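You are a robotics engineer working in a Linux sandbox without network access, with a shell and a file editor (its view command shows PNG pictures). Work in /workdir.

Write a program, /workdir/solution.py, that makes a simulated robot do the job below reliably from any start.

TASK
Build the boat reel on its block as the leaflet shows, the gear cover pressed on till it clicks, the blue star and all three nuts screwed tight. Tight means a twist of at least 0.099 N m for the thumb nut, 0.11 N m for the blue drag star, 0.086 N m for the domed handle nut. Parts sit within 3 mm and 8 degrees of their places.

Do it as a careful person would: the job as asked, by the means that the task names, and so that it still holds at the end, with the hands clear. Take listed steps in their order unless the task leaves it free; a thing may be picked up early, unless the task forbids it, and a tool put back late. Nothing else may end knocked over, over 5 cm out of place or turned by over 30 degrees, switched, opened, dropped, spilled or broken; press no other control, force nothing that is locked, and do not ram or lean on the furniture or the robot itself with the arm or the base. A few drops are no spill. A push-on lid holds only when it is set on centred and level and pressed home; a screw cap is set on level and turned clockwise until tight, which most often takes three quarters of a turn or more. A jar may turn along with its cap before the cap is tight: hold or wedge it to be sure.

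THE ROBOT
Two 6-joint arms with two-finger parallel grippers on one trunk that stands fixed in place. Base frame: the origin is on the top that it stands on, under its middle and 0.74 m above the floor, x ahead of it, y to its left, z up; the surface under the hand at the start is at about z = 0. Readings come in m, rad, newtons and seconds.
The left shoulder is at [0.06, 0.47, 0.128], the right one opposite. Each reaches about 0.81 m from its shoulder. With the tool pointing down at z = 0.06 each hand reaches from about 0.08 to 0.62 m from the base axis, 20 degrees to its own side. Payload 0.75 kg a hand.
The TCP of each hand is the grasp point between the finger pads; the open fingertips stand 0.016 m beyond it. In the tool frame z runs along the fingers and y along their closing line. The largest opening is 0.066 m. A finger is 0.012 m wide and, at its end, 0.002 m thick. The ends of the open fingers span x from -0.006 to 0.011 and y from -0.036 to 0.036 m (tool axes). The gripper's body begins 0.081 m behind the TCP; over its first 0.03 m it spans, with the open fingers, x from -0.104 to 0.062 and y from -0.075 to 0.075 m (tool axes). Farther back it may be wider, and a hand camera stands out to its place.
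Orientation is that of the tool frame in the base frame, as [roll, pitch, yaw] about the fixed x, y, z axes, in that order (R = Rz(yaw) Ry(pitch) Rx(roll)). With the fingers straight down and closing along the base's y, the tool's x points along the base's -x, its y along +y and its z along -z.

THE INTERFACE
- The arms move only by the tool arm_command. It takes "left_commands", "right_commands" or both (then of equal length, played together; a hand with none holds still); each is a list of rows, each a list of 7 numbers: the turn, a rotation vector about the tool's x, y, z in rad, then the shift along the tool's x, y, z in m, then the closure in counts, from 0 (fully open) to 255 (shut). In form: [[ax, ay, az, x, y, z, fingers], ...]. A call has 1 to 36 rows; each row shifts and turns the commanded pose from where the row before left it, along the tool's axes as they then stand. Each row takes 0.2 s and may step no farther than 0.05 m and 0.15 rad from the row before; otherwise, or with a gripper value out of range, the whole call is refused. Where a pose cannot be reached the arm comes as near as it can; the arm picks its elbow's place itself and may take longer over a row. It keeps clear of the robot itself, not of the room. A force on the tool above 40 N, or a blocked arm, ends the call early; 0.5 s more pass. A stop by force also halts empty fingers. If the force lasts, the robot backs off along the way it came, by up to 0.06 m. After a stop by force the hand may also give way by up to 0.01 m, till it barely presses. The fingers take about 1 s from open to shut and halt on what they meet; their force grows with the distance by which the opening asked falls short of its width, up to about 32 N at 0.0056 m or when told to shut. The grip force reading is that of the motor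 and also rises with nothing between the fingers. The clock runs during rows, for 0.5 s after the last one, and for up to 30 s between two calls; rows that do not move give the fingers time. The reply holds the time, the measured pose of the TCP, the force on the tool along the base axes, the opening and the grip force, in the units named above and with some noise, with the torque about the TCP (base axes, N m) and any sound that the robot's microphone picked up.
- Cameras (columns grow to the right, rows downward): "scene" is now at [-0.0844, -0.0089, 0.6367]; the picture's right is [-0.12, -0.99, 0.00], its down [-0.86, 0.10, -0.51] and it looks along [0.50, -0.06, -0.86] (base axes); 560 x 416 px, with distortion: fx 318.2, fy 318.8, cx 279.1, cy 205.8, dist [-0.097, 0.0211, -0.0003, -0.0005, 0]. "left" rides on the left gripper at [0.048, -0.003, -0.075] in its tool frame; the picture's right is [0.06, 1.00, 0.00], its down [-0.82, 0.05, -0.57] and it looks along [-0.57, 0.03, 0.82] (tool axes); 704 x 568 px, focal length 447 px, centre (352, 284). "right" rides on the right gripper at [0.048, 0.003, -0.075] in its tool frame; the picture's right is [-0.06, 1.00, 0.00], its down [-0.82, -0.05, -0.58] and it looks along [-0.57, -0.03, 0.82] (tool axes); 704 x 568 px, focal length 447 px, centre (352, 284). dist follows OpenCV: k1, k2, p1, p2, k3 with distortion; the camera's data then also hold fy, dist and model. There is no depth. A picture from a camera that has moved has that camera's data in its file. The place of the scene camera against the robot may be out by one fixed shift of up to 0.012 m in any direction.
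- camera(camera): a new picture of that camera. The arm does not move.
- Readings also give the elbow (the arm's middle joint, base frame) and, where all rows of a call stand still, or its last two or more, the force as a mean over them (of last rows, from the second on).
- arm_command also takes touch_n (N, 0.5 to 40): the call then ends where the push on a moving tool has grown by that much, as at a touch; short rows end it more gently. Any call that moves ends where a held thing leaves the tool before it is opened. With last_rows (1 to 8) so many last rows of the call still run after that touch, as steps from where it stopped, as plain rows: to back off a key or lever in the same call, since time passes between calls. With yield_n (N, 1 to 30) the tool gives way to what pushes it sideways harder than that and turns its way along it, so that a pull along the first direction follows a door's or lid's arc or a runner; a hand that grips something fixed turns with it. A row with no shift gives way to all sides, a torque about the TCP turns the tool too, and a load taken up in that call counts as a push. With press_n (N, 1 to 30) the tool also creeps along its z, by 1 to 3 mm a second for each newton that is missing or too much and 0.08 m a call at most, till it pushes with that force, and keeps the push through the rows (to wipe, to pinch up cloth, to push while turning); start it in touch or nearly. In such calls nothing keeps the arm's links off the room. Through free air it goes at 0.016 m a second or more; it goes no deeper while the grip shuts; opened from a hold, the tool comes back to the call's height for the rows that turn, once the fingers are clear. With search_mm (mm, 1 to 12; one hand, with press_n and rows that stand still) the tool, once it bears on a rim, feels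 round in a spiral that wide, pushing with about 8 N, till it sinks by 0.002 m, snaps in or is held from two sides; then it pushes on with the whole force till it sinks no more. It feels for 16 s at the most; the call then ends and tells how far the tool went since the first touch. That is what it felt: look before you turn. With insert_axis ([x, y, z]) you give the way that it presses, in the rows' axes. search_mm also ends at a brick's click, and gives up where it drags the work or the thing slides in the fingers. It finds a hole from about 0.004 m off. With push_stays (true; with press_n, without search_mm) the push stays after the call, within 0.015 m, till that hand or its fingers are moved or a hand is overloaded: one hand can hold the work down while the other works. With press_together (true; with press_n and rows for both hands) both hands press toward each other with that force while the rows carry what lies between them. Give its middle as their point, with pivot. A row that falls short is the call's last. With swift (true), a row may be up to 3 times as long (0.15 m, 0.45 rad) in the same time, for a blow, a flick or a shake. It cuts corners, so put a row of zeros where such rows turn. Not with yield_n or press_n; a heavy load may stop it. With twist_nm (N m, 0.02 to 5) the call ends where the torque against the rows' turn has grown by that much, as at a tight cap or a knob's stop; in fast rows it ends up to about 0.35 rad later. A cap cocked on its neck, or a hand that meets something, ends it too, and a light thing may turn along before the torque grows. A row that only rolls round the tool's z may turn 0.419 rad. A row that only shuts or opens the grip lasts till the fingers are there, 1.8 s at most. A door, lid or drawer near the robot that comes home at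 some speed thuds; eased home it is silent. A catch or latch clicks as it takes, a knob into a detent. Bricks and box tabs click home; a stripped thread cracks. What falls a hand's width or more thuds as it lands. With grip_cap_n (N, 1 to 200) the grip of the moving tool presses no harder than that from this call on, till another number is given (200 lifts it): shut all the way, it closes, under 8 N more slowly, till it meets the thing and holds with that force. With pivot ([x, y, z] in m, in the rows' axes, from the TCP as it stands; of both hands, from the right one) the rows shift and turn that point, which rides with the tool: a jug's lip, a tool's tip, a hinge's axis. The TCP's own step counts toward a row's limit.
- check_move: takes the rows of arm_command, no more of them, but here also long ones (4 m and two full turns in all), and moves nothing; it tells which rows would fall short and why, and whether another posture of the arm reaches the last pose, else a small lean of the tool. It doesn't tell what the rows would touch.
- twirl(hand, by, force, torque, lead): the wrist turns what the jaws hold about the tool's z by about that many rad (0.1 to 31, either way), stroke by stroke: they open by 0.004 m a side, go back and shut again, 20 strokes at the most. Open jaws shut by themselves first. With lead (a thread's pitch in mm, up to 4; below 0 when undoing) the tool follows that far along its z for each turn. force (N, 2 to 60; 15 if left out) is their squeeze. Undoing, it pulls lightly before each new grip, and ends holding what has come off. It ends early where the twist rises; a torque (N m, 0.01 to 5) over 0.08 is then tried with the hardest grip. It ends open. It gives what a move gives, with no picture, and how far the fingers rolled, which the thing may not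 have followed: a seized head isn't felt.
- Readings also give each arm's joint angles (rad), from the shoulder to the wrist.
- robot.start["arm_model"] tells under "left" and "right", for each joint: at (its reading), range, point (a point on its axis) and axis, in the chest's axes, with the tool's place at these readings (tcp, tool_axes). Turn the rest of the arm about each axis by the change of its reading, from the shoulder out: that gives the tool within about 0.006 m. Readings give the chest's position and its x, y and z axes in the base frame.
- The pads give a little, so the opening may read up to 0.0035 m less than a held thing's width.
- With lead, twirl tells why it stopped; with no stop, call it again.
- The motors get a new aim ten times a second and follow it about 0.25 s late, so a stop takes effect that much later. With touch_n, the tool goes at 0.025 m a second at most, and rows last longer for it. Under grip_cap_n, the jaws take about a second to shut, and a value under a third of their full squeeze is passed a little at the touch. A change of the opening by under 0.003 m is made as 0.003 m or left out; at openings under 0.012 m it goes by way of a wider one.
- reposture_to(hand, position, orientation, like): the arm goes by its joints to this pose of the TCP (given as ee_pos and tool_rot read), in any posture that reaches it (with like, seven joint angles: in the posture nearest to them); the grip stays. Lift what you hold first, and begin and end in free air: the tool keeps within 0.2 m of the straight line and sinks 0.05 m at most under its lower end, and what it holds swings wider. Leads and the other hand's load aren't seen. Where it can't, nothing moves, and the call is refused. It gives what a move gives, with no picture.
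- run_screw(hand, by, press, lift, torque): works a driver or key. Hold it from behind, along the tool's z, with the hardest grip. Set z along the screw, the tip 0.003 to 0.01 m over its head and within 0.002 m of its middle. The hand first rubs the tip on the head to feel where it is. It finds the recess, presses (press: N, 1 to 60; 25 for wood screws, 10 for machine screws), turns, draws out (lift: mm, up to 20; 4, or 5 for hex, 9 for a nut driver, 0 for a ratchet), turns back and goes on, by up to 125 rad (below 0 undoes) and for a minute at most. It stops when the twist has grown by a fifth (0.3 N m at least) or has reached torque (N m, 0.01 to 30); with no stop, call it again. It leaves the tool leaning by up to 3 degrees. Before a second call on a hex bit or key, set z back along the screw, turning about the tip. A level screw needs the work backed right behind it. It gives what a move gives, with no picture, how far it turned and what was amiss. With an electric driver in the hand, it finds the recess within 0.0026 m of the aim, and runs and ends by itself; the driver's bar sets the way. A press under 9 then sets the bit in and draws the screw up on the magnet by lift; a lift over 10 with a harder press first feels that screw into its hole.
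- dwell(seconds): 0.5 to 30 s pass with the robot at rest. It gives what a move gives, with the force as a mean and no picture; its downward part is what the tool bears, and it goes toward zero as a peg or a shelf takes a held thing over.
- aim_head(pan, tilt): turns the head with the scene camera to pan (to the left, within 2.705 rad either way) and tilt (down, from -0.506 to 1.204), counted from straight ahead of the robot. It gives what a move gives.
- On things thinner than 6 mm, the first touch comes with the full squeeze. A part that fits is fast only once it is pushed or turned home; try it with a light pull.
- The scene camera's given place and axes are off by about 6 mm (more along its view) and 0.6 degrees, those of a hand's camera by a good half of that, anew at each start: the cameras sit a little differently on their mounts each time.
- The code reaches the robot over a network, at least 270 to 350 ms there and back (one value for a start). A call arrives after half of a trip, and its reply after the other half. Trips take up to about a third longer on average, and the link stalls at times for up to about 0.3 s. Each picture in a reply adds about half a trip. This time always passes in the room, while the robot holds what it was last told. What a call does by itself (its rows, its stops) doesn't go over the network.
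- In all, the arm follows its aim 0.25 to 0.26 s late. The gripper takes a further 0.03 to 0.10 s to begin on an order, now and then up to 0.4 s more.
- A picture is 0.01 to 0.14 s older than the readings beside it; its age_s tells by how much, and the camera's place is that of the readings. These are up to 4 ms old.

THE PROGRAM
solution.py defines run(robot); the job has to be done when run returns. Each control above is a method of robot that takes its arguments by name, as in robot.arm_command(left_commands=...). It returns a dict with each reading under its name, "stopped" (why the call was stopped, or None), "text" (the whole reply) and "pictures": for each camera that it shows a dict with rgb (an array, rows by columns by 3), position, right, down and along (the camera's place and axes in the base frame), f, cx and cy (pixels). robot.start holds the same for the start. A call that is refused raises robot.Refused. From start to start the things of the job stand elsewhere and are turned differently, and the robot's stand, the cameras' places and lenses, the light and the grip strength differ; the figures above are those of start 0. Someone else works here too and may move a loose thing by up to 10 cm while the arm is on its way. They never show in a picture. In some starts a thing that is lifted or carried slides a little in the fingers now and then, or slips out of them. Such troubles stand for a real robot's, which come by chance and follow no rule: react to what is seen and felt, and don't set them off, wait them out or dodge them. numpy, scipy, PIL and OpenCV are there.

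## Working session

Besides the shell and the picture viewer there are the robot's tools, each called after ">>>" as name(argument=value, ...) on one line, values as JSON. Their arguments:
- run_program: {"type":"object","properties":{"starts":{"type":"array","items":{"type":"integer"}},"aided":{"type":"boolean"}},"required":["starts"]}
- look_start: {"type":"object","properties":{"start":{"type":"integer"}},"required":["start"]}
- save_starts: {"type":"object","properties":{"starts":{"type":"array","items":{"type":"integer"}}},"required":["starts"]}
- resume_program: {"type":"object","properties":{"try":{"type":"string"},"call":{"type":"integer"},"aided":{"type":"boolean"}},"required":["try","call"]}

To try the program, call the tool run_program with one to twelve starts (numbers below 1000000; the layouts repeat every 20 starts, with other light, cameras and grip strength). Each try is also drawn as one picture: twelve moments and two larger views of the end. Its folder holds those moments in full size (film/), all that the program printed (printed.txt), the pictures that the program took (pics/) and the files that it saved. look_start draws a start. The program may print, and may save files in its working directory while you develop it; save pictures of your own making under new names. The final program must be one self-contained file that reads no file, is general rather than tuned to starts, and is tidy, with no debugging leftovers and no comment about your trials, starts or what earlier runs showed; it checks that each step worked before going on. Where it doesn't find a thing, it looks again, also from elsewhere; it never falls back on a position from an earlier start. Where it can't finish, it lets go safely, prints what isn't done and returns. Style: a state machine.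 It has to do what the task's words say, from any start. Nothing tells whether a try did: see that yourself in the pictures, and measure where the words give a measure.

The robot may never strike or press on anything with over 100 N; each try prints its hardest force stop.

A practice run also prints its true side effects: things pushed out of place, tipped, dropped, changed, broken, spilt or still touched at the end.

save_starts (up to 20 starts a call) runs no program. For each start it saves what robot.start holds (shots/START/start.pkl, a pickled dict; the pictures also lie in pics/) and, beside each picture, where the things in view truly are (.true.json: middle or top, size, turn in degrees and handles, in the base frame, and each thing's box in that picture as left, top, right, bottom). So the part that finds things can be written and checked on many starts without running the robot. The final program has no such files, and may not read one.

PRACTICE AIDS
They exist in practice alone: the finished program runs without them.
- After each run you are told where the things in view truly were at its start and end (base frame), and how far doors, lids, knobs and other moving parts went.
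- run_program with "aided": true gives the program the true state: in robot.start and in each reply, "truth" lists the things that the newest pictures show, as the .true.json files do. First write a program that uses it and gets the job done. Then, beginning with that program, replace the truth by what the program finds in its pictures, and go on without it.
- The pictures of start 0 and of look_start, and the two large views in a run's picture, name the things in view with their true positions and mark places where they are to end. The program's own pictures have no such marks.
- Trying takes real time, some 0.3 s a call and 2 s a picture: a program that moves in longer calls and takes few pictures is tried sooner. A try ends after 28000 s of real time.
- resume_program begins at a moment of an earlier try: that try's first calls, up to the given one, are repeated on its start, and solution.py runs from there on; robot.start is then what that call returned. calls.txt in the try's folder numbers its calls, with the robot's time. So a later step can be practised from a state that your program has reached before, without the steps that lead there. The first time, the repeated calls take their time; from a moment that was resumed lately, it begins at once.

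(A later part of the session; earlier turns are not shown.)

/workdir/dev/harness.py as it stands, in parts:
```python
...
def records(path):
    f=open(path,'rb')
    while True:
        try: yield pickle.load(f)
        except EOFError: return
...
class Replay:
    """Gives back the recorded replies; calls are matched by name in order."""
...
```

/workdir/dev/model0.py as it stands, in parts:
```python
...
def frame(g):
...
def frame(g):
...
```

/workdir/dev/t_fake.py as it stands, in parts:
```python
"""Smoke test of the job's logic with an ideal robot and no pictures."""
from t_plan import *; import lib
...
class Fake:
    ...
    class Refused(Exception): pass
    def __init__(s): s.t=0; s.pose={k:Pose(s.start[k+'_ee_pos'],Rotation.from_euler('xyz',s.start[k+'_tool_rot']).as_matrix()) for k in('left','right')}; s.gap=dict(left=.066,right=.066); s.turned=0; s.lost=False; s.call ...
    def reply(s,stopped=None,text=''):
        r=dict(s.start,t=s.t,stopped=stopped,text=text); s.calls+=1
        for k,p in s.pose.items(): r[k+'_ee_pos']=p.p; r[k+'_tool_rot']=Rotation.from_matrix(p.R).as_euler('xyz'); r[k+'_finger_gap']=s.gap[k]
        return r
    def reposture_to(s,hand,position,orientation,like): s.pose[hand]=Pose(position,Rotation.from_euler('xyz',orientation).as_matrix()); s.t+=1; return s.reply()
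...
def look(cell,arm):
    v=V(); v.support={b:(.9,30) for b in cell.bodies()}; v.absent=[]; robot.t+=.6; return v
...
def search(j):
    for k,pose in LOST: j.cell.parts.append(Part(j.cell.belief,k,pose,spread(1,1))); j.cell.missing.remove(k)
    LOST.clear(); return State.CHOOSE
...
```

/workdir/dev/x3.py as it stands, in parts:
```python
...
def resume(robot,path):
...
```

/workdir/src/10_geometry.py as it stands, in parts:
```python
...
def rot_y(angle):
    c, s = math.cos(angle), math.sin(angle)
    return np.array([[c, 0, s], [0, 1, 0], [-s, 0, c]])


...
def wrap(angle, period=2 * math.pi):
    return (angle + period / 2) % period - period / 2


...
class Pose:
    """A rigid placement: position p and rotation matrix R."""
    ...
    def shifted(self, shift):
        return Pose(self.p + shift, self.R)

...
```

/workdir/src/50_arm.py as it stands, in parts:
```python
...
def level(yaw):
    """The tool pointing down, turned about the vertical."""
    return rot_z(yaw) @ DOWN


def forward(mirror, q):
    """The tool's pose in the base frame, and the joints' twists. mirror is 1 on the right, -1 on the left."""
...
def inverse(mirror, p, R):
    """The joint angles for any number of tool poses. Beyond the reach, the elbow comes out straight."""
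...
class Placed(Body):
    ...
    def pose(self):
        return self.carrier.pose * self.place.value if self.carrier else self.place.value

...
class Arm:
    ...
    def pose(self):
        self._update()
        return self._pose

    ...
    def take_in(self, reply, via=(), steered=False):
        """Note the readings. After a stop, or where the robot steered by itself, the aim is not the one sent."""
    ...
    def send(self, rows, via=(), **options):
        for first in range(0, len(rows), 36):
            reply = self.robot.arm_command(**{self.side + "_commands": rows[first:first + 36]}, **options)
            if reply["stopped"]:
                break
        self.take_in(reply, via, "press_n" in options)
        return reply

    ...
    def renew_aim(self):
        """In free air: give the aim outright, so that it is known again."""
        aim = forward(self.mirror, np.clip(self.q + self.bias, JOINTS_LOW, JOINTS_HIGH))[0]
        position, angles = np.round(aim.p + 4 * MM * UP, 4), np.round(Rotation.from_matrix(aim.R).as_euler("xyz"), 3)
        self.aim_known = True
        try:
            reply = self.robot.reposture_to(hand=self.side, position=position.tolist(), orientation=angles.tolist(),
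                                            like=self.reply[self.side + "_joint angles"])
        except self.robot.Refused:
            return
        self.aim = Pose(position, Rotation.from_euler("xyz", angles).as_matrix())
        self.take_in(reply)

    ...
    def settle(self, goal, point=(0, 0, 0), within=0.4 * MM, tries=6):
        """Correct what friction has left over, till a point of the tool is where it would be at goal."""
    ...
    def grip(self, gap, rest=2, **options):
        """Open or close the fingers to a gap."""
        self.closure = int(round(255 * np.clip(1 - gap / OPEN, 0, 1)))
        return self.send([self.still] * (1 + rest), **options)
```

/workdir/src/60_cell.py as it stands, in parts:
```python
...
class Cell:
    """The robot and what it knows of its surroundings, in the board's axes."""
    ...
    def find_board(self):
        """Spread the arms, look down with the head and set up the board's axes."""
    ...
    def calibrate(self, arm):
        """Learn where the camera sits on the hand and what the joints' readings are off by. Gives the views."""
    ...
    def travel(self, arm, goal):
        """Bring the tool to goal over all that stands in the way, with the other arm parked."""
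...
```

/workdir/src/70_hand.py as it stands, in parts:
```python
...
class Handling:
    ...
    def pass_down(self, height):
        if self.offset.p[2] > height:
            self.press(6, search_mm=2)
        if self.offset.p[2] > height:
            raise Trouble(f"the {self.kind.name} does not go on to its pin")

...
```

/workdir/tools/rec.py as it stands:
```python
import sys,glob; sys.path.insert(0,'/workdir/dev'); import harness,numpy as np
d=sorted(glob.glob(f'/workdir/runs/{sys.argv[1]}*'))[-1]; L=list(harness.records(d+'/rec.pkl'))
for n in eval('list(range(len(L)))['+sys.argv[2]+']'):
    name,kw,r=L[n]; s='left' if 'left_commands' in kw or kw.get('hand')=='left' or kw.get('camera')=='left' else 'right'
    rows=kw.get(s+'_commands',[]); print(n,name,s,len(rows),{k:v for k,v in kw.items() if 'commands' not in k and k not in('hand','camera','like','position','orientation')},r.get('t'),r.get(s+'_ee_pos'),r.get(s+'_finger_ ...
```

View /workdir/pics/m.png

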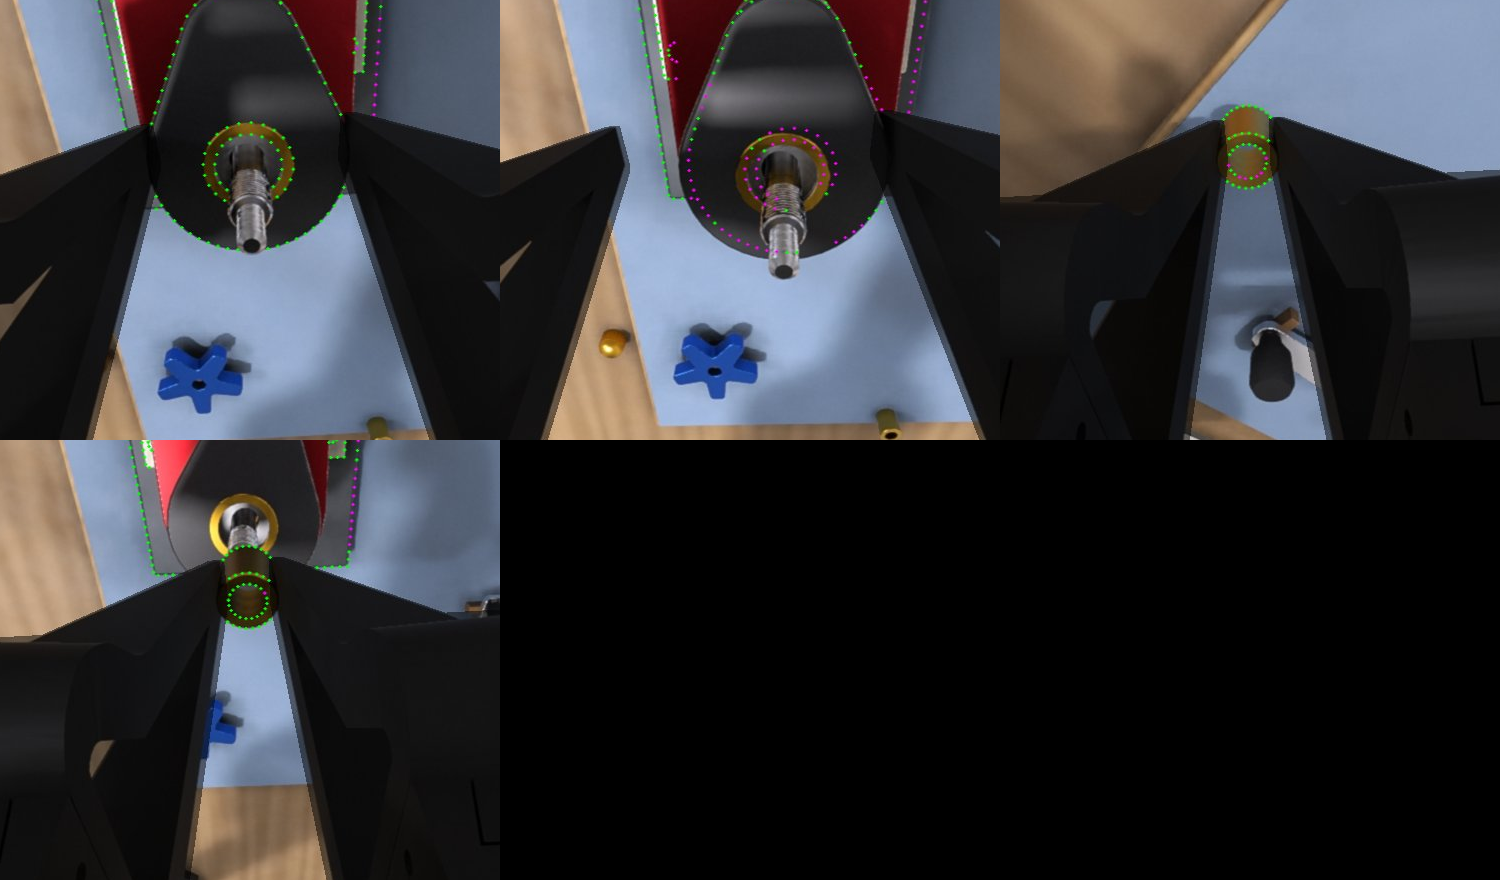

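```bash
cd /workdir; cat tools/rec.py; cat > tools/press.py <<'E'
import sys,glob; sys.path.insert(0,'/workdir/dev')
from lib import *; import harness
for d in sorted(glob.glob(f'/workdir/runs/{sys.argv[1]}*')):
    L=[(n,kw,{k:v for k,v in r.items() if k!='pictures'}) for n,kw,r in harness.records(d+'/rec.pkl') if n not in('camera','note')]
    for i,(n,kw,r) in enumerate(L):
        if 'press_n' in kw and (len(sys.argv)<3 or kw['press_n']>=int(sys.argv[2])):
            s='left' if 'left_commands' in kw else 'right'; out=[]
            for j in range(i,min(i+3,len(L))):
                n2,k2,r2=L[j]; r0=L[j-1][2]; rows=k2.get(s+'_commands')
                if rows is None: out.append(n2); continue
                P=Pose(r0[s+'_ee_pos'],Rotation.from_euler('xyz',r0[s+'_tool_rot']).as_matrix()); Q=P
                for w in rows: Q=Q*Pose(w[3:6],rot(w[:3]))
                out.append('%s cmd%s got%s F%s'%('P%d%s'%(k2['press_n'],'s'*('search_mm' in k2)) if 'press_n' in k2 else 'open' if rows[-1][6]<255 and L[j-1][1].get(s+'_commands',[[0]*7])[-1][6]==255 else 'mv',((Q.p-P.p)*1e3).round().astype(int),((np.array(r2[s+'_ee_pos'])-P.p)*1e3).round().astype(int),np.round(r2[s+'_ft_force']).astype(int)))
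            print(d.split('start')[1],' | '.join(out).replace('  ',' ').replace('cmd[0 0 0] ','').replace('[ ','['))
E
python tools/press.py 032_start2 | head -60
```

```text
import sys,glob; sys.path.insert(0,'/workdir/dev'); import harness,numpy as np
d=sorted(glob.glob(f'/workdir/runs/{sys.argv[1]}*'))[-1]; L=list(harness.records(d+'/rec.pkl'))
for n in eval('list(range(len(L)))['+sys.argv[2]+']'):
    name,kw,r=L[n]; s='left' if 'left_commands' in kw or kw.get('hand')=='left' or kw.get('camera')=='left' else 'right'
    rows=kw.get(s+'_commands',[]); print(n,name,s,len(rows),{k:v for k,v in kw.items() if 'commands' not in k and k not in('hand','camera','like','position','orientation')},r.get('t'),r.get(s+'_ee_pos'),r.get(s+'_finger_gap'),r.get(s+'_ft_force'),r.get('stopped') or '',*[l for l in r.get('text','').split('\n') if 'sound' in l])
20 P6s got[0  1 -62] F[2 -6 2] | open got[0 0 0] F[1 -6 1] | mv cmd[1 0 36] got[0 1 24] F[2 -8 -5]
20 P6s got[0 0 -7] F[1 -1 0] | mv got[0 0 0] F[-1 0 0] | mv cmd[2 1 67] got[2 1 53] F[1 -1 -8]
20 P6s got[1 0 -6] F[2 -1 4] | mv cmd[-4 -3 -43] got[-13 -18  4] F[-3 -3 23] | mv cmd[0 0 -1] got[0 0 0] F[-3 -2 24]
20 P6s got[-1 -2 -1] F[1 -9 5] | mv got[0 0 0] F[1 -8 7] | mv cmd[1 -1 52] got[0 4 15] F[1 -1 -2]
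21 P6s got[-1 0 -6] F[6 -10 10] | open got[0 3 -3] F[3 -5 6] | mv cmd[2 0 45] got[-3 4 29] F[1 -2 -8]
21 P20 got[0 5 -8] F[-2 -6 23] | open got[4 0 0] F[1 -2 22] | mv cmd[5 5 50] got[-1 0 11] F[0 -1 -8]
22 P6s got[1 0 -2] F[2 0 9] | mv got[0 0 0] F[1 0 8] | mv cmd[-1 -3 71] got[-8 -1 48] F[0 -3 -8]
22 P6s got[-1  2 -22] F[-2 8 -3] | open got[1 -1 0] F[1 -4 2] | mv cmd[1 -1 35] got[0 1 23] F[2 -2 -7]
22 P6s got[1 -2 -3] F[0 -2 2] | mv cmd[0 5 0] got[-1 4 -2] F[3 -8 5] | mv cmd[0 4 -3] got[0 4 -4] F[3 -5 2]
22 P6s got[-1 0 -4] F[8 6 11] | P20 got[1 -1 -2] F[5 -3 24] | open got[-7  2 -15] F[4 2 7]
22 P20 got[1 -1 -2] F[5 -3 24] | open got[-7  2 -15] F[4 2 7] | mv cmd[-10  5 33] got[-5 -1 13] F[4 -4 -13]
23 P6s got[-1  4 -22] F[-1 4 -2] | open got[-1 1 0] F[-2 5 -2] | mv cmd[-1 -1 37] got[-1 0 25] F[0 -1 -7]
23 P6s got[0 0 -6] F[-2 7 -2] | open got[1 0 1] F[1 -2 1] | mv cmd[-1 -1 39] got[-1 0 27] F[0 -1 -7]
23 P20 got[0 0 -1] F[-2 -4 24] | open got[0 0 0] F[0 -1 0] | mv cmd[1 2 46] got[1 1 18] F[0 -3 -6]
23 P6s got[0  0 -27] F[0 3 -1] | open got[1 0 1] F[2 -2 1] | mv cmd[-1 -1 38] got[-1 0 25] F[0 -1 -7]
24 P6s got[0  1 -44] F[-3 8 -3] | open got[1 -1 0] F[2 -6 3] | mv cmd[0 -2 38] got[0 0 27] F[2 -6 -5]
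24 P6s got[0 3 -9] F[-1 4 -2] | mv cmd[1 -2 -7] got[0 0 0] F[-4 16 6] | P6s got[0 1 -6] F[2 -7 7]
24 P6s got[0 1 -6] F[2 -7 7] | open got[0 0 0] F[-2 5 -2] | mv cmd[1 -3 50] got[-1 3 28] F[0 -2 -7]
24 P20 got[-1 0 -3] F[-2 -5 26] | open got[3 1 -7] F[2 3 1] | mv cmd[1 1 36] got[-2 -1 26] F[1 2 -7]
24 P6s got[0  1 -26] F[0 3 0] | open got[-1 0 0] F[-1 3 -1] | mv cmd[0 -1 36] got[1 -1 24] F[1 -2 -6]
24 P6s got[0 -1 -10] F[0 -1 0] | open got[1 0 0] F[-1 -4 0] | mv cmd[2 0 36] got[0 0 27] F[0 0 -7]
24 P6s got[-2 0 -3] F[8 15 14] | mv cmd[0 2 8] got[-1 -1 0] F[1 -4 -5] | open got[0 0 0] F[-1 -4 -2]
26 P6s got[-1 0 -9] F[1 1 0] | mv cmd[1  0 -25] got[0 -1 -22] F[0 1 2] | open got[0 0 0] F[-2 1 1]
26 P20 got[0 -1 -8] F[-1 4 22] | open got[6 0 -2] F[1 4 17] | mv cmd[5 -2 45] got[1 1 17] F[1 -2 -5]
26 P6s got[-1 -3 -12] F[-3 -7 -4] | open got[-1 0 0] F[1 4 2] | mv cmd[0 0 39] got[0 0 27] F[0 3 -6]
26 P6s got[0 1 -2] F[-4 -4 15] | open got[4 0 -9] F[1 1 5] | mv cmd[1 -2 18] got[2 -2 1] F[5 19 2]
27 P6s got[0 1 -8] F[-8 -5 8] | open got[5 2 0] F[-6 -4 9] | mv cmd[6 0 49] got[31 12 26] F[1 -2 -6]
27 P20 got[0 0 -2] F[0 -4 25] | open got[5 0 -7] F[1 -5 13] | mv cmd[5 2 39] got[-1 2 17] F[-1 -3 -6]
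28 P6s got[0 3 -7] F[-2 4 -2] | mv cmd[1 -2 -8] got[0 0 0] F[-6 18 10] | P6s got[0 1 -7] F[-1 1 1]
28 P6s got[0 1 -7] F[-1 1 1] | open got[0 0 0] F[0 1 0] | mv cmd[0 -1 38] got[0 0 28] F[2 -1 -7]
28 P20 got[0 2 -6] F[-2 -8 24] | open got[7 2 -4] F[1 -4 15] | mv cmd[9 3 44] got[0 1 16] F[-1 -4 -5]
```

```bash
cd /workdir; cat > tools/stiff.py <<'E'
import sys,glob; sys.path.insert(0,'/workdir/dev')
from lib import *; import harness
def rd(r,s): return Pose(r[s+'_ee_pos'],Rotation.from_euler('xyz',r[s+'_tool_rot']).as_matrix())
ALL={}
for d in sorted(glob.glob(f'/workdir/runs/{sys.argv[1]}*')):
    aim={'left':None,'right':None}; D={'left':[],'right':[]}
    for n,kw,r in harness.records(d+'/rec.pkl'):
        if n=='reposture_to': s=kw['hand']; aim[s]=Pose(kw['position'],Rotation.from_euler('xyz',kw['orientation']).as_matrix())
        elif n=='arm_command':
            s='left' if 'left_commands' in kw else 'right'
            if r['stopped'] or 'press_n' in kw or 'out of reach' in r['text']: aim[s]=None
            if aim[s] is None: continue
            for w in kw[s+'_commands']: aim[s]=aim[s]*Pose(w[3:6],rot(w[:3]))
            m=1 if s=='right' else -1; P=rd(r,s); q=inverse(m,P.p,P.R); T=forward(m,q)[1]
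            F=np.array(r[s+'_ft_force']); M=np.array(r[s+'_moment']); tau=T.T@np.r_[F,M+np.cross(P.p,F)]
            D[s].append(np.r_[wrap(inverse(m,aim[s].p,aim[s].R)-q),tau,q])
    for s in D:
        A=np.array(D[s]); ALL[d[-2:]+s]=A
        if len(A)<60: continue
        out=[]
        for j in range(6):
            X=np.c_[A[:,6+j],np.ones(len(A))]; c=np.linalg.lstsq(X,A[:,j],rcond=None)[0]; e=A[:,j]-X@c
            out.append('k%6.1f c%5.1f sd%4.1f>%4.1f'%(1/c[0],c[1]*1e3,A[:,j].std()*1e3,e.std()*1e3))
        print(d.split('start')[1],s[0],len(A),' | '.join(out))
pickle.dump(ALL,open('/workdir/ck/stiff.pkl','wb'))
E
python tools/stiff.py 032
```

```text
12 l 311 k-1214.1 c -0.6 sd 2.0> 1.9 | k-192.6 c-15.6 sd11.4> 8.6 | k-544.5 c -7.7 sd 5.8> 4.3 | k-195.7 c  1.8 sd 4.6> 4.5 | k-448135.7 c -0.6 sd 4.2> 4.2 | k -49.7 c  0.2 sd 4.5> 4.4
12 r 369 k-4799.6 c -1.2 sd 2.2> 2.2 | k-239.0 c-15.2 sd10.0> 8.9 | k-787.4 c -7.1 sd 4.9> 3.9 | k-124.2 c  1.9 sd 3.5> 3.3 | k13461.8 c -0.9 sd 4.7> 4.7 | k -31.6 c  0.2 sd 4.2> 4.1
20 l 593 k-1345.7 c  1.6 sd 2.9> 2.8 | k4863.1 c-15.4 sd 9.5> 9.5 | k-567.7 c -7.2 sd 7.9> 5.8 | k-183.0 c -1.9 sd 3.9> 3.8 | k-1914.0 c -1.4 sd 5.3> 5.2 | k -17.3 c  0.3 sd 6.0> 5.5
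20 r 991 k-1032.5 c  1.2 sd 7.0> 6.9 | k-2252.6 c-26.0 sd12.5>12.5 | k-789.4 c  3.9 sd 9.8> 9.0 | k-135.9 c  6.8 sd 4.9> 4.6 | k-1484.0 c  0.7 sd 7.1> 6.9 | k -23.3 c -7.1 sd 8.5> 8.3
21 l 274 k-826.2 c -0.3 sd 2.1> 2.1 | k-185.7 c-16.4 sd10.1> 7.5 | k-715.9 c -6.2 sd 4.9> 4.2 | k-482.1 c  0.8 sd 3.0> 3.0 | k15441.8 c -1.5 sd 4.5> 4.5 | k -49.4 c -0.8 sd 4.7> 4.6
21 r 248 k-363.2 c  0.2 sd 2.6> 2.5 | k-472.8 c-17.1 sd11.1>10.6 | k-787.1 c -8.1 sd 6.8> 5.7 | k-204.9 c  0.0 sd 3.4> 3.3 | k-20864.0 c -0.5 sd 5.3> 5.3 | k -20.0 c  1.9 sd 4.7> 4.4
22 l 586 k-1241.1 c -0.3 sd 3.2> 3.1 | k-450.7 c-15.6 sd11.0>10.7 | k-568.6 c -7.1 sd 8.1> 6.4 | k-156.6 c -0.2 sd 3.7> 3.5 | k-3284.1 c -1.2 sd 5.3> 5.2 | k -25.1 c  0.5 sd 5.5> 5.3
22 r 690 k-4404.5 c  3.4 sd 4.1> 4.1 | k-258.8 c-13.8 sd10.8>10.0 | k-609.8 c -5.8 sd 8.2> 7.1 | k-142.3 c  1.2 sd 3.7> 3.5 | k-2303.9 c -2.0 sd 5.6> 5.6 | k -23.6 c  2.3 sd 5.6> 5.4
23 l 335 k-1063.0 c -0.1 sd 2.5> 2.4 | k-206.7 c-16.7 sd12.1> 9.4 | k-625.7 c -6.0 sd 5.6> 4.2 | k-388.9 c  1.8 sd 3.7> 3.7 | k-12536.4 c -1.0 sd 4.3> 4.3 | k -31.9 c -1.2 sd 4.9> 4.7
23 r 293 k-581.1 c  0.4 sd 3.1> 3.0 | k-234.3 c-15.4 sd11.5> 9.7 | k-633.1 c -4.5 sd 6.6> 5.3 | k-198.7 c  1.1 sd 4.8> 4.7 | k11765.9 c -1.0 sd 5.0> 5.0 | k -31.9 c -0.1 sd 5.6> 5.4
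24 l 356 k-732.3 c -0.9 sd 2.3> 2.3 | k-189.0 c-14.8 sd11.3> 8.1 | k-651.4 c -8.8 sd 5.4> 4.4 | k-144.8 c  2.6 sd 4.2> 4.0 | k-4047.7 c  0.7 sd 4.5> 4.5 | k -27.7 c -1.8 sd 5.6> 5.2
24 r 198 k-346.1 c  2.3 sd 3.5> 3.4 | k-323.2 c-13.5 sd 8.3> 7.3 | k-768.8 c -4.2 sd 6.2> 5.4 | k-266.6 c -1.5 sd 3.9> 3.8 | k-1721.1 c -1.2 sd 4.8> 4.7 | k -26.4 c  1.8 sd 5.4> 5.2
26 l 318 k-378.6 c  0.3 sd 2.1> 2.0 | k-180.4 c-14.5 sd 9.2> 6.9 | k-661.4 c -5.8 sd 4.3> 3.5 | k-132.8 c  0.2 sd 3.5> 3.3 | k-2940.0 c -1.7 sd 3.6> 3.6 | k -24.8 c  0.1 sd 5.1> 4.7
26 r 178 k-1376.4 c  0.3 sd 2.1> 2.1 | k-251.6 c-14.7 sd11.2> 9.9 | k-596.9 c -6.2 sd 5.8> 4.2 | k-108.6 c  1.4 sd 4.2> 3.9 | k1574.9 c -0.2 sd 4.9> 4.8 | k -20.3 c  0.3 sd 5.7> 5.2
27 l 162 k-412.1 c -0.3 sd 2.6> 2.5 | k-214.4 c-17.5 sd10.1> 8.5 | k-832.3 c -7.2 sd 4.5> 3.7 | k-115.0 c  3.9 sd 4.0> 3.7 | k-1607.7 c -0.3 sd 4.3> 4.2 | k-166.7 c -1.1 sd 4.7> 4.7
27 r 383 k38118.1 c -0.5 sd 2.6> 2.6 | k-218.4 c-13.7 sd10.0> 8.2 | k-901.5 c-10.0 sd 7.3> 6.8 | k-270.1 c  0.1 sd 4.1> 4.1 | k-1377.2 c  0.9 sd 5.1> 5.0 | k -19.8 c  0.5 sd 5.3> 4.9
28 l 618 k-2587.2 c  0.2 sd 2.4> 2.4 | k-293.5 c-14.1 sd10.7> 9.7 | k-502.4 c -6.7 sd 6.7> 4.2 | k-181.8 c  1.9 sd 3.3> 3.1 | k15624.3 c -0.6 sd 4.5> 4.5 | k -17.4 c -1.8 sd 5.3> 4.7
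28 r 338 k-643.2 c  0.5 sd 4.0> 3.9 | k-262.9 c-12.5 sd10.5> 9.3 | k-521.2 c -7.8 sd 7.4> 5.2 | k-190.6 c -0.8 sd 5.2> 5.0 | k5491.8 c  0.4 sd 5.0> 5.0 | k -19.2 c  3.1 sd 6.4> 5.9
30 l 348 k-436.1 c  1.1 sd 2.7> 2.6 | k-189.9 c-15.9 sd11.1> 8.6 | k-528.1 c -5.0 sd 6.0> 4.6 | k-741.5 c  0.0 sd 4.1> 4.1 | k2693.0 c -2.3 sd 4.4> 4.3 | k -33.7 c -0.8 sd 4.7> 4.5
30 r 172 k-1992.4 c -0.2 sd 2.6> 2.6 | k-255.1 c-12.9 sd10.7> 9.1 | k-716.1 c -7.8 sd 5.5> 4.0 | k-170.0 c  0.9 sd 3.5> 3.3 | k3275.6 c -0.4 sd 4.6> 4.5 | k -33.3 c -0.1 sd 4.0> 3.8
39 l 336 k-953.3 c -0.2 sd 2.2> 2.1 | k-216.8 c-17.8 sd12.4>10.1 | k-672.1 c -6.4 sd 5.6> 4.4 | k-1521.1 c  1.8 sd 3.6> 3.6 | k8633.1 c -1.5 sd 4.3> 4.3 | k -30.6 c -1.4 sd 4.8> 4.6
39 r 270 k-743.2 c  0.6 sd 2.1> 2.1 | k-280.3 c-15.9 sd10.7> 9.4 | k-782.7 c -8.0 sd 5.7> 4.8 | k-238.1 c  0.5 sd 3.0> 2.9 | k-203689.1 c -0.5 sd 5.0> 5.0 | k -24.5 c  1.6 sd 4.7> 4.5
5 l 238 k-1090.3 c -0.2 sd 2.1> 2.0 | k-245.4 c-18.5 sd10.7> 9.1 | k-4052.7 c -8.1 sd 5.2> 5.2 | k-360.7 c  0.9 sd 3.2> 3.2 | k-1147.0 c -0.0 sd 4.7> 4.5 | k -51.0 c -1.0 sd 4.6> 4.6
5 r 305 k-635.2 c  0.4 sd 1.9> 1.8 | k-209.6 c-13.3 sd10.0> 8.1 | k-627.1 c -6.9 sd 5.4> 4.2 | k-173.7 c  0.8 sd 3.0> 2.8 | k6640.5 c -0.2 sd 3.8> 3.7 | k -23.7 c -0.1 sd 4.5> 4.2
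```

```bash
cd /workdir; cat > /tmp/rp.py <<'E'
import sys,glob; sys.path.insert(0,'/workdir/dev')
from lib import *; import harness
last=None; k=0
for n,kw,r in harness.records('/workdir/runs/032_start22/rec.pkl'):
    if n=='reposture_to' and k<14:
        s=kw['hand']; k+=1; print('%.1f'%(r['t']-last['t']),((np.array(kw['position'])-last[s+'_ee_pos'])*1e3).round(1),((np.array(r[s+'_ee_pos'])-last[s+'_ee_pos'])*1e3).round(1), r['text'][:150].replace('\n',' / ') if k<3 else '')
    if 't' in r: last=r
E
python /tmp/rp.py; cat runs/032_start22/printed.txt | head; ls runs/032_start22/film
```

```text
1.1 [0. 0. 4.] [-1.   1.  -1.3] t: 1.1 / left_ee_pos: [0.3093, 0.1674, 0.2321] / left_tool_rot: [3.122, -0.021, 3.136] / left_ft_force: [-7.0, 8.2, -5.4] / left_moment: [-0.21, -0.23, 0.02] / 
1.1 [ 0.2 -0.1  3.9] [-0.6 -0.4 -2.5] t: 5.8 / left_ee_pos: [0.3184, 0.4692, 0.2359] / left_tool_rot: [-3.141, -0.016, 3.142] / left_ft_force: [-3.0, -0.2, -6.0] / left_moment: [0.02, -0.3, 0.01] / 
1.2 [-0.3 -2.2 13. ] [-0.2  1.5 -0.4] 
2.0 [ 0.5 -2.4 14.6] [0.1 0.3 0.9] 
2.0 [ 0.3 -1.  15.1] [-0.2  0.5  1.4] 
2.3 [ 0.5 -1.2 15.3] [-0.5  0.4  1.7] 
2.2 [-0.5 -1.6 16. ] [-0.4  0.4  0.3] 
2.2 [-2.1  3.3 15.5] [ 3.4 -0.5  3. ] 
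2.0 [ 0.3  0.4 14.7] [-0.2 -0.5  1.3] 
2.2 [ 0.4 -0.5 14.5] [-0.2 -0.9  0.3] 
00_0s.png
01_103s.png
02_304s.png
03_815s.png
04_1251s.png
05_1862s.png
06_2693s.png
07_3164s.png
08_3886s.png
09_4968s.png
10_5724s.png
11_6653s.png
```

```bash
cd /workdir; cp dev/job.py dev/job_full.py; cat > dev/job.py <<'E'
def job(robot):
    try:
        cell=Cell(robot); cell.find_board(); arm=cell.arms[1]; cell.calibrate(arm); s='right'
        def say(tag): print(tag,'t',arm.reply['t'],(arm.pose.p*1e3).round(1),arm.reply[s+'_ft_force'],arm.reply[s+'_moment'],arm.reply['stopped'])
        def relax():
            aim = forward(arm.mirror, arm.q + arm.bias)[0]
            position, angles = np.round(aim.p, 4), np.round(Rotation.from_matrix(aim.R).as_euler("xyz"), 3)
            try: reply = robot.reposture_to(hand=s, position=position.tolist(), orientation=angles.tolist(), like=arm.reply[s + "_joint angles"])
            except robot.Refused as e: print('REFUSED',e); return
            arm.aim_known=True; arm.aim = Pose(position, Rotation.from_euler("xyz", angles).as_matrix()); arm.take_in(reply); print(reply['text'][-200:].replace('\n',' / '))
        for (x,y,z),lean in (((-.06,-.062,.0288),0),((-.06+.022,.0237,.1023),0),((.03,-.05,.014),20)):
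            R=level(-1.5)@rot_y(lean*DEG); tip=np.array([x,y,z])
            cell.travel(arm,Pose(tip+.03*UP-R@(TIP*UP),R)); arm.grip(0); cell.look(arm); arm.go(Pose(tip+.003*UP-R@(TIP*UP),R),pace=.005); say('over')
            arm.send([arm.still]*15,press_n=20,insert_axis=(arm.pose.R.T@-UP).tolist()); say('pressed')
            relax(); say('relaxed')
            arm.go(arm.pose.shifted(.03*UP),pace=.008); say('risen')
        # holding a fixed thing: the spindle
        R=level(-1.5); tip=cell.frame.pose([0,0,.098])
        cell.travel(arm,Pose(tip+.04*UP-R@(TIP*UP),R)); arm.grip(.02); cell.look(arm); arm.go(Pose(tip-R@(TIP*UP),R),pace=.005); arm.settle(Pose(tip-R@(TIP*UP),R),TIP*UP); arm.grip(0); say('holds %.1f'%(arm.gap*1e3))
        arm.send([arm.still]*2,press_n=6,search_mm=2); say('searched'); relax(); say('relaxed'); arm.grip(.02); say('open'); arm.go(arm.pose.shifted(.03*UP),pace=.008); say('risen')
    except Exception:
        import traceback; traceback.print_exc()
E
echo
```

```text
(no output)
```

>>> run_program(starts=[0])

```text
start 0: the program ran to its end; ended at 146 s after 55 calls; force stops 0; side effects: none; picture: runs/033_start0/film.png
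truly, at the start (base frame, m): spool with yellow line middle [0.159, 0.206, 0.034], turned 8.0 degrees; side plate middle [0.29, 0.128, 0.053], turned -90.0 degrees; steel pinion middle [0.379, -0.131, 0.021], turned 68.0 degrees; brass main gear middle [0.38, 0.12, 0.019], turned -90.0 degrees; black drag disc middle [0.375, 0.035, 0.023], turned -90.0 degrees; steel drag disc middle [0.375, -0.05, 0.023], turned -90.0 degrees; brass spacer sleeve middle [0.324, -0.324, 0.022], turned -74.0 degrees; crank handle middle [0.37, -0.2, 0.034], turned -90.0 degrees; thumb nut middle [0.305, 0.257, 0.008], turned -80.0 degrees; thumb nut middle [0.265, 0.275, 0.008], turned -56.0 degrees; black gear cover middle [0.267, -0.337, 0.021], turned -90.0 degrees; blue drag star middle [0.19, -0.246, 0.026], turned -90.0 degrees; domed handle nut middle [0.1, -0.223, 0.007], turned -4.0 degrees; boat reel frame middle [0.23, -0.058, 0.061], turned -90.0 degrees; boat reel board middle [0.29, -0.05, 0.013], turned -90.0 degrees; boat reel leaflet middle [0.56, -0.033, 0.133], turned -88.0 degrees
truly, at the end (base frame, m): spool with yellow line middle [0.159, 0.206, 0.034], turned 8.0 degrees; side plate middle [0.29, 0.128, 0.053], turned -90.0 degrees; steel pinion middle [0.379, -0.131, 0.021], turned 68.0 degrees; brass main gear middle [0.38, 0.12, 0.019], turned -90.0 degrees; black drag disc middle [0.375, 0.035, 0.023], turned -90.0 degrees; steel drag disc middle [0.375, -0.05, 0.023], turned -90.0 degrees; brass spacer sleeve middle [0.324, -0.324, 0.022], turned -74.0 degrees; crank handle middle [0.37, -0.2, 0.034], turned -90.0 degrees; thumb nut middle [0.305, 0.257, 0.008], turned -80.0 degrees; thumb nut middle [0.265, 0.275, 0.008], turned -56.0 degrees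; black gear cover middle [0.267, -0.337, 0.021], turned -90.0 degrees; blue drag star middle [0.19, -0.246, 0.026], turned -90.0 degrees; domed handle nut middle [0.1, -0.223, 0.007], turned -4.0 degrees; boat reel frame middle [0.23, -0.058, 0.061], turned -90.0 degrees; boat reel board middle [0.29, -0.05, 0.013], turned -90.0 degrees; boat reel leaflet middle [0.56, -0.033, 0.133], turned -88.0 degrees
```

```bash
cd /workdir; cat runs/033_start0/log.txt | cut -c1-260; cp dev/job_full.py dev/job.py
```

```text
    look 1 calibrate r: arm [-1.  -0.   0.9]  frame 0.85/270 
    look 2 calibrate r: arm [0.2 0.8 0.1]  frame 0.85/309 
    look 3 calibrate r: arm [-0.6  0.8  0.1]  frame 0.91/242 
    look 4 calibrate r: arm [ 0.2 -0.9  0.4]  frame 0.74/252 
    look 5 calibrate r: arm [-0.3 -0.1  0.7]  frame 0.82/292 
    look 6 job r: arm [-0.4  1.   0.5]  frame 0.91/127 
over t 66.6 [-59.3 -62.8  48.9] [0.5, 1.2, 5.4] [-0.34, 0.07, 0.0] None
pressed t 70.4 [-59.3 -63.4  45.9] [-3.7, -4.0, 21.8] [-0.37, 0.08, 0.0] None
 0.0, 1.845, -0.038, 1.04, 2.58] / right_elbow: [0.12, -0.3439, 0.4] / chest position: [-0.0, 0.0001, 0.128] / chest axes: [[1.0, 0.0, 0.0], [0.0, 1.0, 0.0], [0.0, 0.0, 1.0]] / head pan, tilt: [-0.002, 1.098]
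relaxed t 71.5 [-59.2 -63.4  45.8] [2.7, 2.4, -1.0] [0.15, 0.0, -0.04] None
risen t 74.1 [-60.9 -65.2  73.2] [0.2, 1.0, -7.4] [0.29, -0.1, -0.03] None
    look 7 job r: arm [-0.3  0.7  0. ]  frame 0.84/229 
over t 83.5 [-36.8  24.2 120.4] [0.1, 1.6, 3.9] [-0.37, 0.04, 0.01] None
pressed t 87.4 [-37.   24.  118.1] [-2.1, -1.9, 25.0] [-0.4, 0.15, 0.02] None
1.297, -0.037, 1.391, 2.611] / right_elbow: [0.134, -0.2978, 0.3699] / chest position: [-0.0, 0.0001, 0.128] / chest axes: [[1.0, 0.0, 0.0], [0.0, 1.0, 0.0], [0.0, 0.0, 1.0]] / head pan, tilt: [-0.002, 1.098]
relaxed t 88.4 [-37.4  23.8 118.1] [-3.1, -6.2, -3.3] [0.33, -0.1, 0.0] None
risen t 91.1 [-37.2  24.2 146.9] [2.3, 3.4, -5.3] [0.29, -0.02, -0.02] None
    look 8 job r: arm [-1.   1.   0.2]  frame 0.67/54 
over t 100.3 [ 30.9 -55.5  34. ] [1.0, 0.7, 5.0] [-0.25, 0.2, 0.14] None
pressed t 104.1 [ 30.9 -55.5  30.6] [-5.2, -9.5, 22.4] [-0.22, 0.29, 0.12] None
, 1.859, 0.351, 0.756, 2.032] / right_elbow: [0.1651, -0.354, 0.391] / chest position: [-0.0, 0.0001, 0.128] / chest axes: [[1.0, 0.0, 0.0], [0.0, 1.0, 0.0], [0.0, 0.0, 1.0]] / head pan, tilt: [-0.002, 1.098]
relaxed t 105.2 [ 30.8 -55.3  30.8] [-3.4, -3.3, -2.3] [0.12, -0.26, 0.0] None
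risen t 107.8 [ 30.1 -54.   60.7] [1.8, 2.1, -7.4] [0.25, -0.16, -0.15] None
    look 9 job r: arm [-0.2 -0.1  0.3]  frame 0.86/272 
holds 4.7 t 122.7 [-59.9   0.3 114.2] [1.0, 2.0, -1.1] [-0.07, 0.06, 0.0] None
searched t 140.6 [-60.5  -0.2 113.1] [7.1, 1.5, 15.0] [-0.3, 0.48, -0.03] None
 1.484, -0.044, 1.306, 2.704] / right_elbow: [0.1192, -0.321, 0.388] / chest position: [-0.0, 0.0001, 0.128] / chest axes: [[1.0, 0.0, 0.0], [0.0, 1.0, 0.0], [0.0, 0.0, 1.0]] / head pan, tilt: [-0.002, 1.098]
relaxed t 141.7 [-60.7   0.2 113.4] [3.7, 8.8, 1.1] [-0.45, 0.24, 0.06] None
open t 143.5 [-60.7   0.2 113.3] [3.5, 8.0, 1.2] [-0.26, 0.08, 0.0] None
risen t 146.2 [-60.5   0.5 143.4] [0.6, 2.2, -6.2] [0.35, 0.04, -0.01] None
```

```bash
cd /workdir; cat tools/inhand.py; python tools/inhand.py 032 | head -40; grep -c "^  refind" runs/032*/log.txt
```

```text
import sys,glob,re,numpy as np,collections
np.set_printoptions(precision=2,suppress=True,linewidth=200)
D=collections.defaultdict(list); F=[]
for d in sorted(glob.glob(f'/workdir/runs/{sys.argv[1]}*')):
    k=0
    for l in open(d+'/log.txt'):
        if l.startswith('  close'): k=0
        m=re.search(r'look \d+ (\w+) .*(held|free) (\w+) \[(.*?)\] sup ([\d.]+)/(\d+)',l)
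        if m and m[2]=='held' and m[1] in('pick','carry','centre'):
            D[m[3],min(k,2)].append([*map(float,m[4].split()),float(m[5]),int(m[6])]); k+=1
        if m and m[2]=='free' and m[1] in('pick','reach'): D[m[3],-1].append([*map(float,m[4].split()),float(m[5]),int(m[6])])
for key in sorted(D):
    a=np.array(D[key]); print('%-11s %2d n=%3d'%(*key,len(a)),'med',np.median(a[:,:6],0),'sd z %.2f'%a[:,2].std(),'sup min/10%/med',np.percentile(a[:,6],[0,10,50]),'len %d'%np.median(a[:,7]))
black_disc  -1 n= 54 med [0. 0. 0. 0. 0. 0.] sd z 0.22 sup min/10%/med [0.7  0.77 0.93] len 44
black_disc   0 n= 18 med [-0.2  -0.1   0.    0.25 -1.25  0.  ] sd z 0.30 sup min/10%/med [0.7  0.72 0.88] len 32
black_disc   1 n= 18 med [-0.1   0.    0.2   0.15 -0.6   0.  ] sd z 0.14 sup min/10%/med [0.72 0.73 0.9 ] len 32
black_disc   2 n= 57 med [ 0.   0.   0.1  0.  -0.3  0. ] sd z 0.29 sup min/10%/med [0.44 0.56 0.68] len 29
crank       -1 n= 48 med [0. 0. 0. 0. 0. 0.] sd z 0.28 sup min/10%/med [0.69 0.75 0.8 ] len 88
crank        0 n= 16 med [-0.2   0.    0.1   0.05  0.35  0.  ] sd z 0.65 sup min/10%/med [0.72 0.74 0.77] len 76
crank        1 n= 16 med [-0.05  0.    0.1   0.05 -0.05  0.  ] sd z 0.16 sup min/10%/med [0.66 0.69 0.73] len 76
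crank        2 n= 39 med [ 0.   0.  -0.1  0.   0.1  0. ] sd z 0.15 sup min/10%/med [0.26 0.69 0.73] len 75
domed_nut   -1 n= 43 med [0. 0. 0. 0. 0. 0.] sd z 0.08 sup min/10%/med [0.03 0.7  0.86] len 39
domed_nut    0 n= 14 med [ 0.1  -0.2  -0.1  -0.3  -0.25  0.  ] sd z 0.29 sup min/10%/med [0.65 0.68 0.83] len 25
domed_nut    1 n= 14 med [ 0.    0.   -0.15 -0.05 -0.3   0.  ] sd z 0.26 sup min/10%/med [0.66 0.67 0.87] len 25
domed_nut    2 n= 40 med [ 0.    0.   -0.1   0.05  0.    0.  ] sd z 0.23 sup min/10%/med [0.65 0.84 0.91] len 24
drag_star   -1 n= 52 med [0. 0. 0. 0. 0. 0.] sd z 0.10 sup min/10%/med [0.85 0.9  0.93] len 102
drag_star    0 n= 16 med [ 0.1  -0.15 -0.2   0.    0.15 -1.75] sd z 0.16 sup min/10%/med [0.87 0.88 0.92] len 87
drag_star    1 n= 14 med [ 0.1   0.    0.   -0.05  0.1   0.  ] sd z 0.37 sup min/10%/med [0.44 0.87 0.91] len 88
drag_star    2 n= 40 med [0.  0.  0.  0.  0.1 0. ] sd z 0.09 sup min/10%/med [0.77 0.88 0.92] len 88
gear_cover  -1 n= 39 med [0. 0. 0. 0. 0. 0.] sd z 0.13 sup min/10%/med [0.65 0.84 0.96] len 107
gear_cover   0 n= 13 med [ 0.4  0.6 -0.2  0.   0.3  0. ] sd z 0.41 sup min/10%/med [0.84 0.86 0.97] len 100
gear_cover   1 n= 13 med [ 0.   0.   0.   0.  -0.1  0.1] sd z 0.28 sup min/10%/med [0.85 0.93 0.95] len 97
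gear_cover   2 n= 40 med [0. 0. 0. 0. 0. 0.] sd z 0.07 sup min/10%/med [0.83 0.94 0.97] len 94
main_gear   -1 n= 36 med [0. 0. 0. 0. 0. 0.] sd z 0.02 sup min/10%/med [0.6  0.66 0.75] len 34
main_gear    0 n= 12 med [ 0.2  0.1 -0.3 -0.1  0.2  0. ] sd z 0.17 sup min/10%/med [0.74 0.74 0.81] len 32
main_gear    1 n= 12 med [ 0.1   0.   -0.15 -0.05  0.    0.  ] sd z 0.09 sup min/10%/med [0.74 0.74 0.8 ] len 32
main_gear    2 n= 49 med [ 0.   0.  -0.1  0.   0.   0. ] sd z 0.09 sup min/10%/med [0.24 0.72 0.77] len 30
pinion      -1 n= 45 med [0. 0. 0. 0. 0. 0.] sd z 0.40 sup min/10%/med [0.58 0.62 0.68] len 28
pinion       0 n= 15 med [ 0.2 -0.2 -0.3 -0.2 -0.4  0. ] sd z 0.22 sup min/10%/med [0.67 0.71 0.81] len 19
pinion       1 n= 15 med [ 0.1  0.  -0.4 -0.1 -0.5  0. ] sd z 0.22 sup min/10%/med [0.55 0.58 0.77] len 19
pinion       2 n= 39 med [ 0.1  0.  -0.2  0.  -0.1  0. ] sd z 0.28 sup min/10%/med [0.75 0.76 0.84] len 19
side_plate  -1 n= 39 med [0. 0. 0. 0. 0. 0.] sd z 0.09 sup min/10%/med [0.81 0.85 0.9 ] len 134
side_plate   0 n= 13 med [-0.1  0.1 -0.1  0.  -0.1 -0.1] sd z 0.16 sup min/10%/med [0.83 0.83 0.86] len 121
side_plate   1 n= 12 med [0. 0. 0. 0. 0. 0.] sd z 0.05 sup min/10%/med [0.83 0.84 0.86] len 121
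side_plate   2 n= 45 med [0. 0. 0. 0. 0. 0.] sd z 0.03 sup min/10%/med [0.82 0.83 0.85] len 121
sleeve      -1 n= 36 med [0. 0. 0. 0. 0. 0.] sd z 0.13 sup min/10%/med [0.85 0.91 0.93] len 55
sleeve       0 n= 12 med [-0.05  0.05 -0.2   0.05  0.3   0.  ] sd z 0.27 sup min/10%/med [0.88 0.9  0.94] len 39
sleeve       1 n= 12 med [ 0.   0.  -0.1  0.1  0.   0. ] sd z 0.17 sup min/10%/med [0.86 0.9  0.93] len 40
sleeve       2 n= 44 med [0. 0. 0. 0. 0. 0.] sd z 0.18 sup min/10%/med [0.87 0.88 0.91] len 40
spool       -1 n= 42 med [0.  0.  0.1 0.  0.  0. ] sd z 0.18 sup min/10%/med [0.79 0.83 0.87] len 97
spool        0 n= 14 med [ 0.05  0.   -0.1   0.05 -0.05  0.  ] sd z 0.26 sup min/10%/med [0.83 0.84 0.86] len 86
spool        1 n= 14 med [0. 0. 0. 0. 0. 0.] sd z 0.05 sup min/10%/med [0.82 0.83 0.87] len 86
spool        2 n= 56 med [0. 0. 0. 0. 0. 0.] sd z 0.18 sup min/10%/med [0.81 0.83 0.86] len 86
runs/032_start12/log.txt:10
runs/032_start20/log.txt:4
runs/032_start21/log.txt:0
runs/032_start22/log.txt:3
runs/032_start23/log.txt:3
runs/032_start24/log.txt:1
runs/032_start26/log.txt:1
runs/032_start27/log.txt:1
runs/032_start28/log.txt:4
runs/032_start30/log.txt:4
runs/032_start39/log.txt:1
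runs/032_start5/log.txt:3
```

```bash
cd /workdir; cp -r src /workdir/ck/src_032; cat > dev/seg.py <<'E'
"""python seg.py RUN 'FROM state line' 'TO state line' [patch code]"""
import sys,re,io,contextlib; from replay import *
def segment(run,first,last):
    log=open(f'/workdir/runs/{run}/log.txt').read().split('\n'); i=next(k for k,l in enumerate(log) if l.startswith(first)); n=int(re.search(r'call (\d+)',log[i])[1])
    e=int(re.search(r'call (\d+)',next(l for l in log[i+1:] if l.startswith(last)))[1])
    rp=harness.Replay.__new__(harness.Replay); rp.L=[]
    for k,l in enumerate(harness.records(f'/workdir/runs/{run}/rec.pkl')):
        rp.L.append(l if k>=n-3 else None)
        if k>=e: break
    rp.n=n
    class R:
        Refused=harness.Replay.Refused; n=0
        def __getattr__(s,a):
            if a.startswith('_'): raise AttributeError(a)
            return getattr(rp,a)
        def __reduce__(s): return (str,('robot',))
    try: lib.resume(R(),f'{run}/ck{n}')
    except harness.End: pass
if __name__=='__main__':
    if len(sys.argv)>4: exec(sys.argv[4],lib.__dict__)
    for run in sys.argv[1].split(','): segment('032_start'+run if '_' not in run else run,sys.argv[2],sys.argv[3])
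E
cd dev; for r in 2.66 2.8; do echo r=$r; python seg.py 21,23,24,27,30 "CHOOSE pinion" "FIT pinion" "
def pinion_shape():
    shape = Shape().cylinder(0, 0, 6.3, 0, 13, flank=4).ring(0, 0, 6.2, 13, count=24, weight=0.5)
    return shape.ring(0, 0, $r, 13.1, count=20, hole=True).ring(0, 0, $r, 0, count=20, hole=True).ring(0, 0, 6.2, 0, weight=0.3)" | grep -E "held pinion" | sed -E 's/.*held pinion \[ *(\S+) +(\S+) +(\S+) .*sup (\S+)\/.*/\3(\4)/' | tr '\n' ' '; echo; done
```

```text
r=2.66
-0.1(0.81) -0.2(0.77) 0.(0.81) 0.(0.88) -0.3(0.76) -0.5(0.77) -0.7(0.76) -0.6(0.79) -0.3(0.83) -0.5(0.61) -0.6(0.73) -0.6(0.81) -0.6(0.70) -0.5(0.80) -0.7(0.83) -0.3(0.83) -0.5(0.55) -0.3(0.70) -0.2(0.89) -0.2(0.90) -0.(0.78) -0.1(0.87) -0.6(0.79) -0.4(0.77) -0.6(0.83) -0.2(0.83) 0.1(0.89) 0.(0.81) 0.1(0.85) 0.1(0.86) 
r=2.8
0.2(0.82) 0.(0.79) 0.4(0.85) 0.2(0.91) -0.(0.77) -0.2(0.77) -0.4(0.78) -0.2(0.80) -0.2(0.91) -0.3(0.69) -0.4(0.72) -0.(0.30) Traceback (most recent call last):
  File "/workdir/dev/seg.py", line 21, in <module>
    for run in sys.argv[1].split(','): segment('032_start'+run if '_' not in run else run,sys.argv[2],sys.argv[3])
                                       ~~~~~~~^^^^^^^^^^^^^^^^^^^^^^^^^^^^^^^^^^^^^^^^^^^^^^^^^^^^^^^^^^^^^^^^^^^^
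  File "/workdir/dev/seg.py", line 17, in segment
    try: lib.resume(R(),f'{run}/ck{n}')
         ~~~~~~~~~~^^^^^^^^^^^^^^^^^^^^
  File "<string>", line 69, in resume
  File "/workdir/src/80_job.py", line 22, in run
    state = getattr(self, state.name.lower())()
  File "<string>", line 54, in g
  File "/workdir/src/80_job.py", line 46, in search
    search.expect(kind, poses)
    ~~~~~~~~~~~~~^^^^^^^^^^^^^
  File "/workdir/src/65_search.py", line 86, in expect
    views = [view for view in [self.peek(point, NEAR, views[:1])] if view] + views[:1]
                               ~~~~~~~~~^^^^^^^^^^^^^^^^^^^^^^^^
  File "/workdir/src/65_search.py", line 70, in peek
    view = self.cell.peek(point, distance, self.terrain, [view.pose.p for view in shun])
  File "/workdir/src/60_cell.py", line 161, in peek
    return self.look(arm)
           ~~~~~~~~~^^^^^
  File "<string>", line 18, in look
  File "/workdir/src/60_cell.py", line 141, in look
    view, bodies, before = arm.picture(), self.bodies(), self.belief.snapshot()
                           ~~~~~~~~~~~^^
  File "/workdir/src/50_arm.py", line 188, in picture
    return self.mask_fingers(View(self.robot.camera(camera=self.side)["pictures"][self.side]))
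                                  ~~~~~~~~~~~~~~~~~~~~~~~~~~~~~~~~~~~~~~~~~~~~~~~^^^^^^^^^^^
KeyError: 'left'
```

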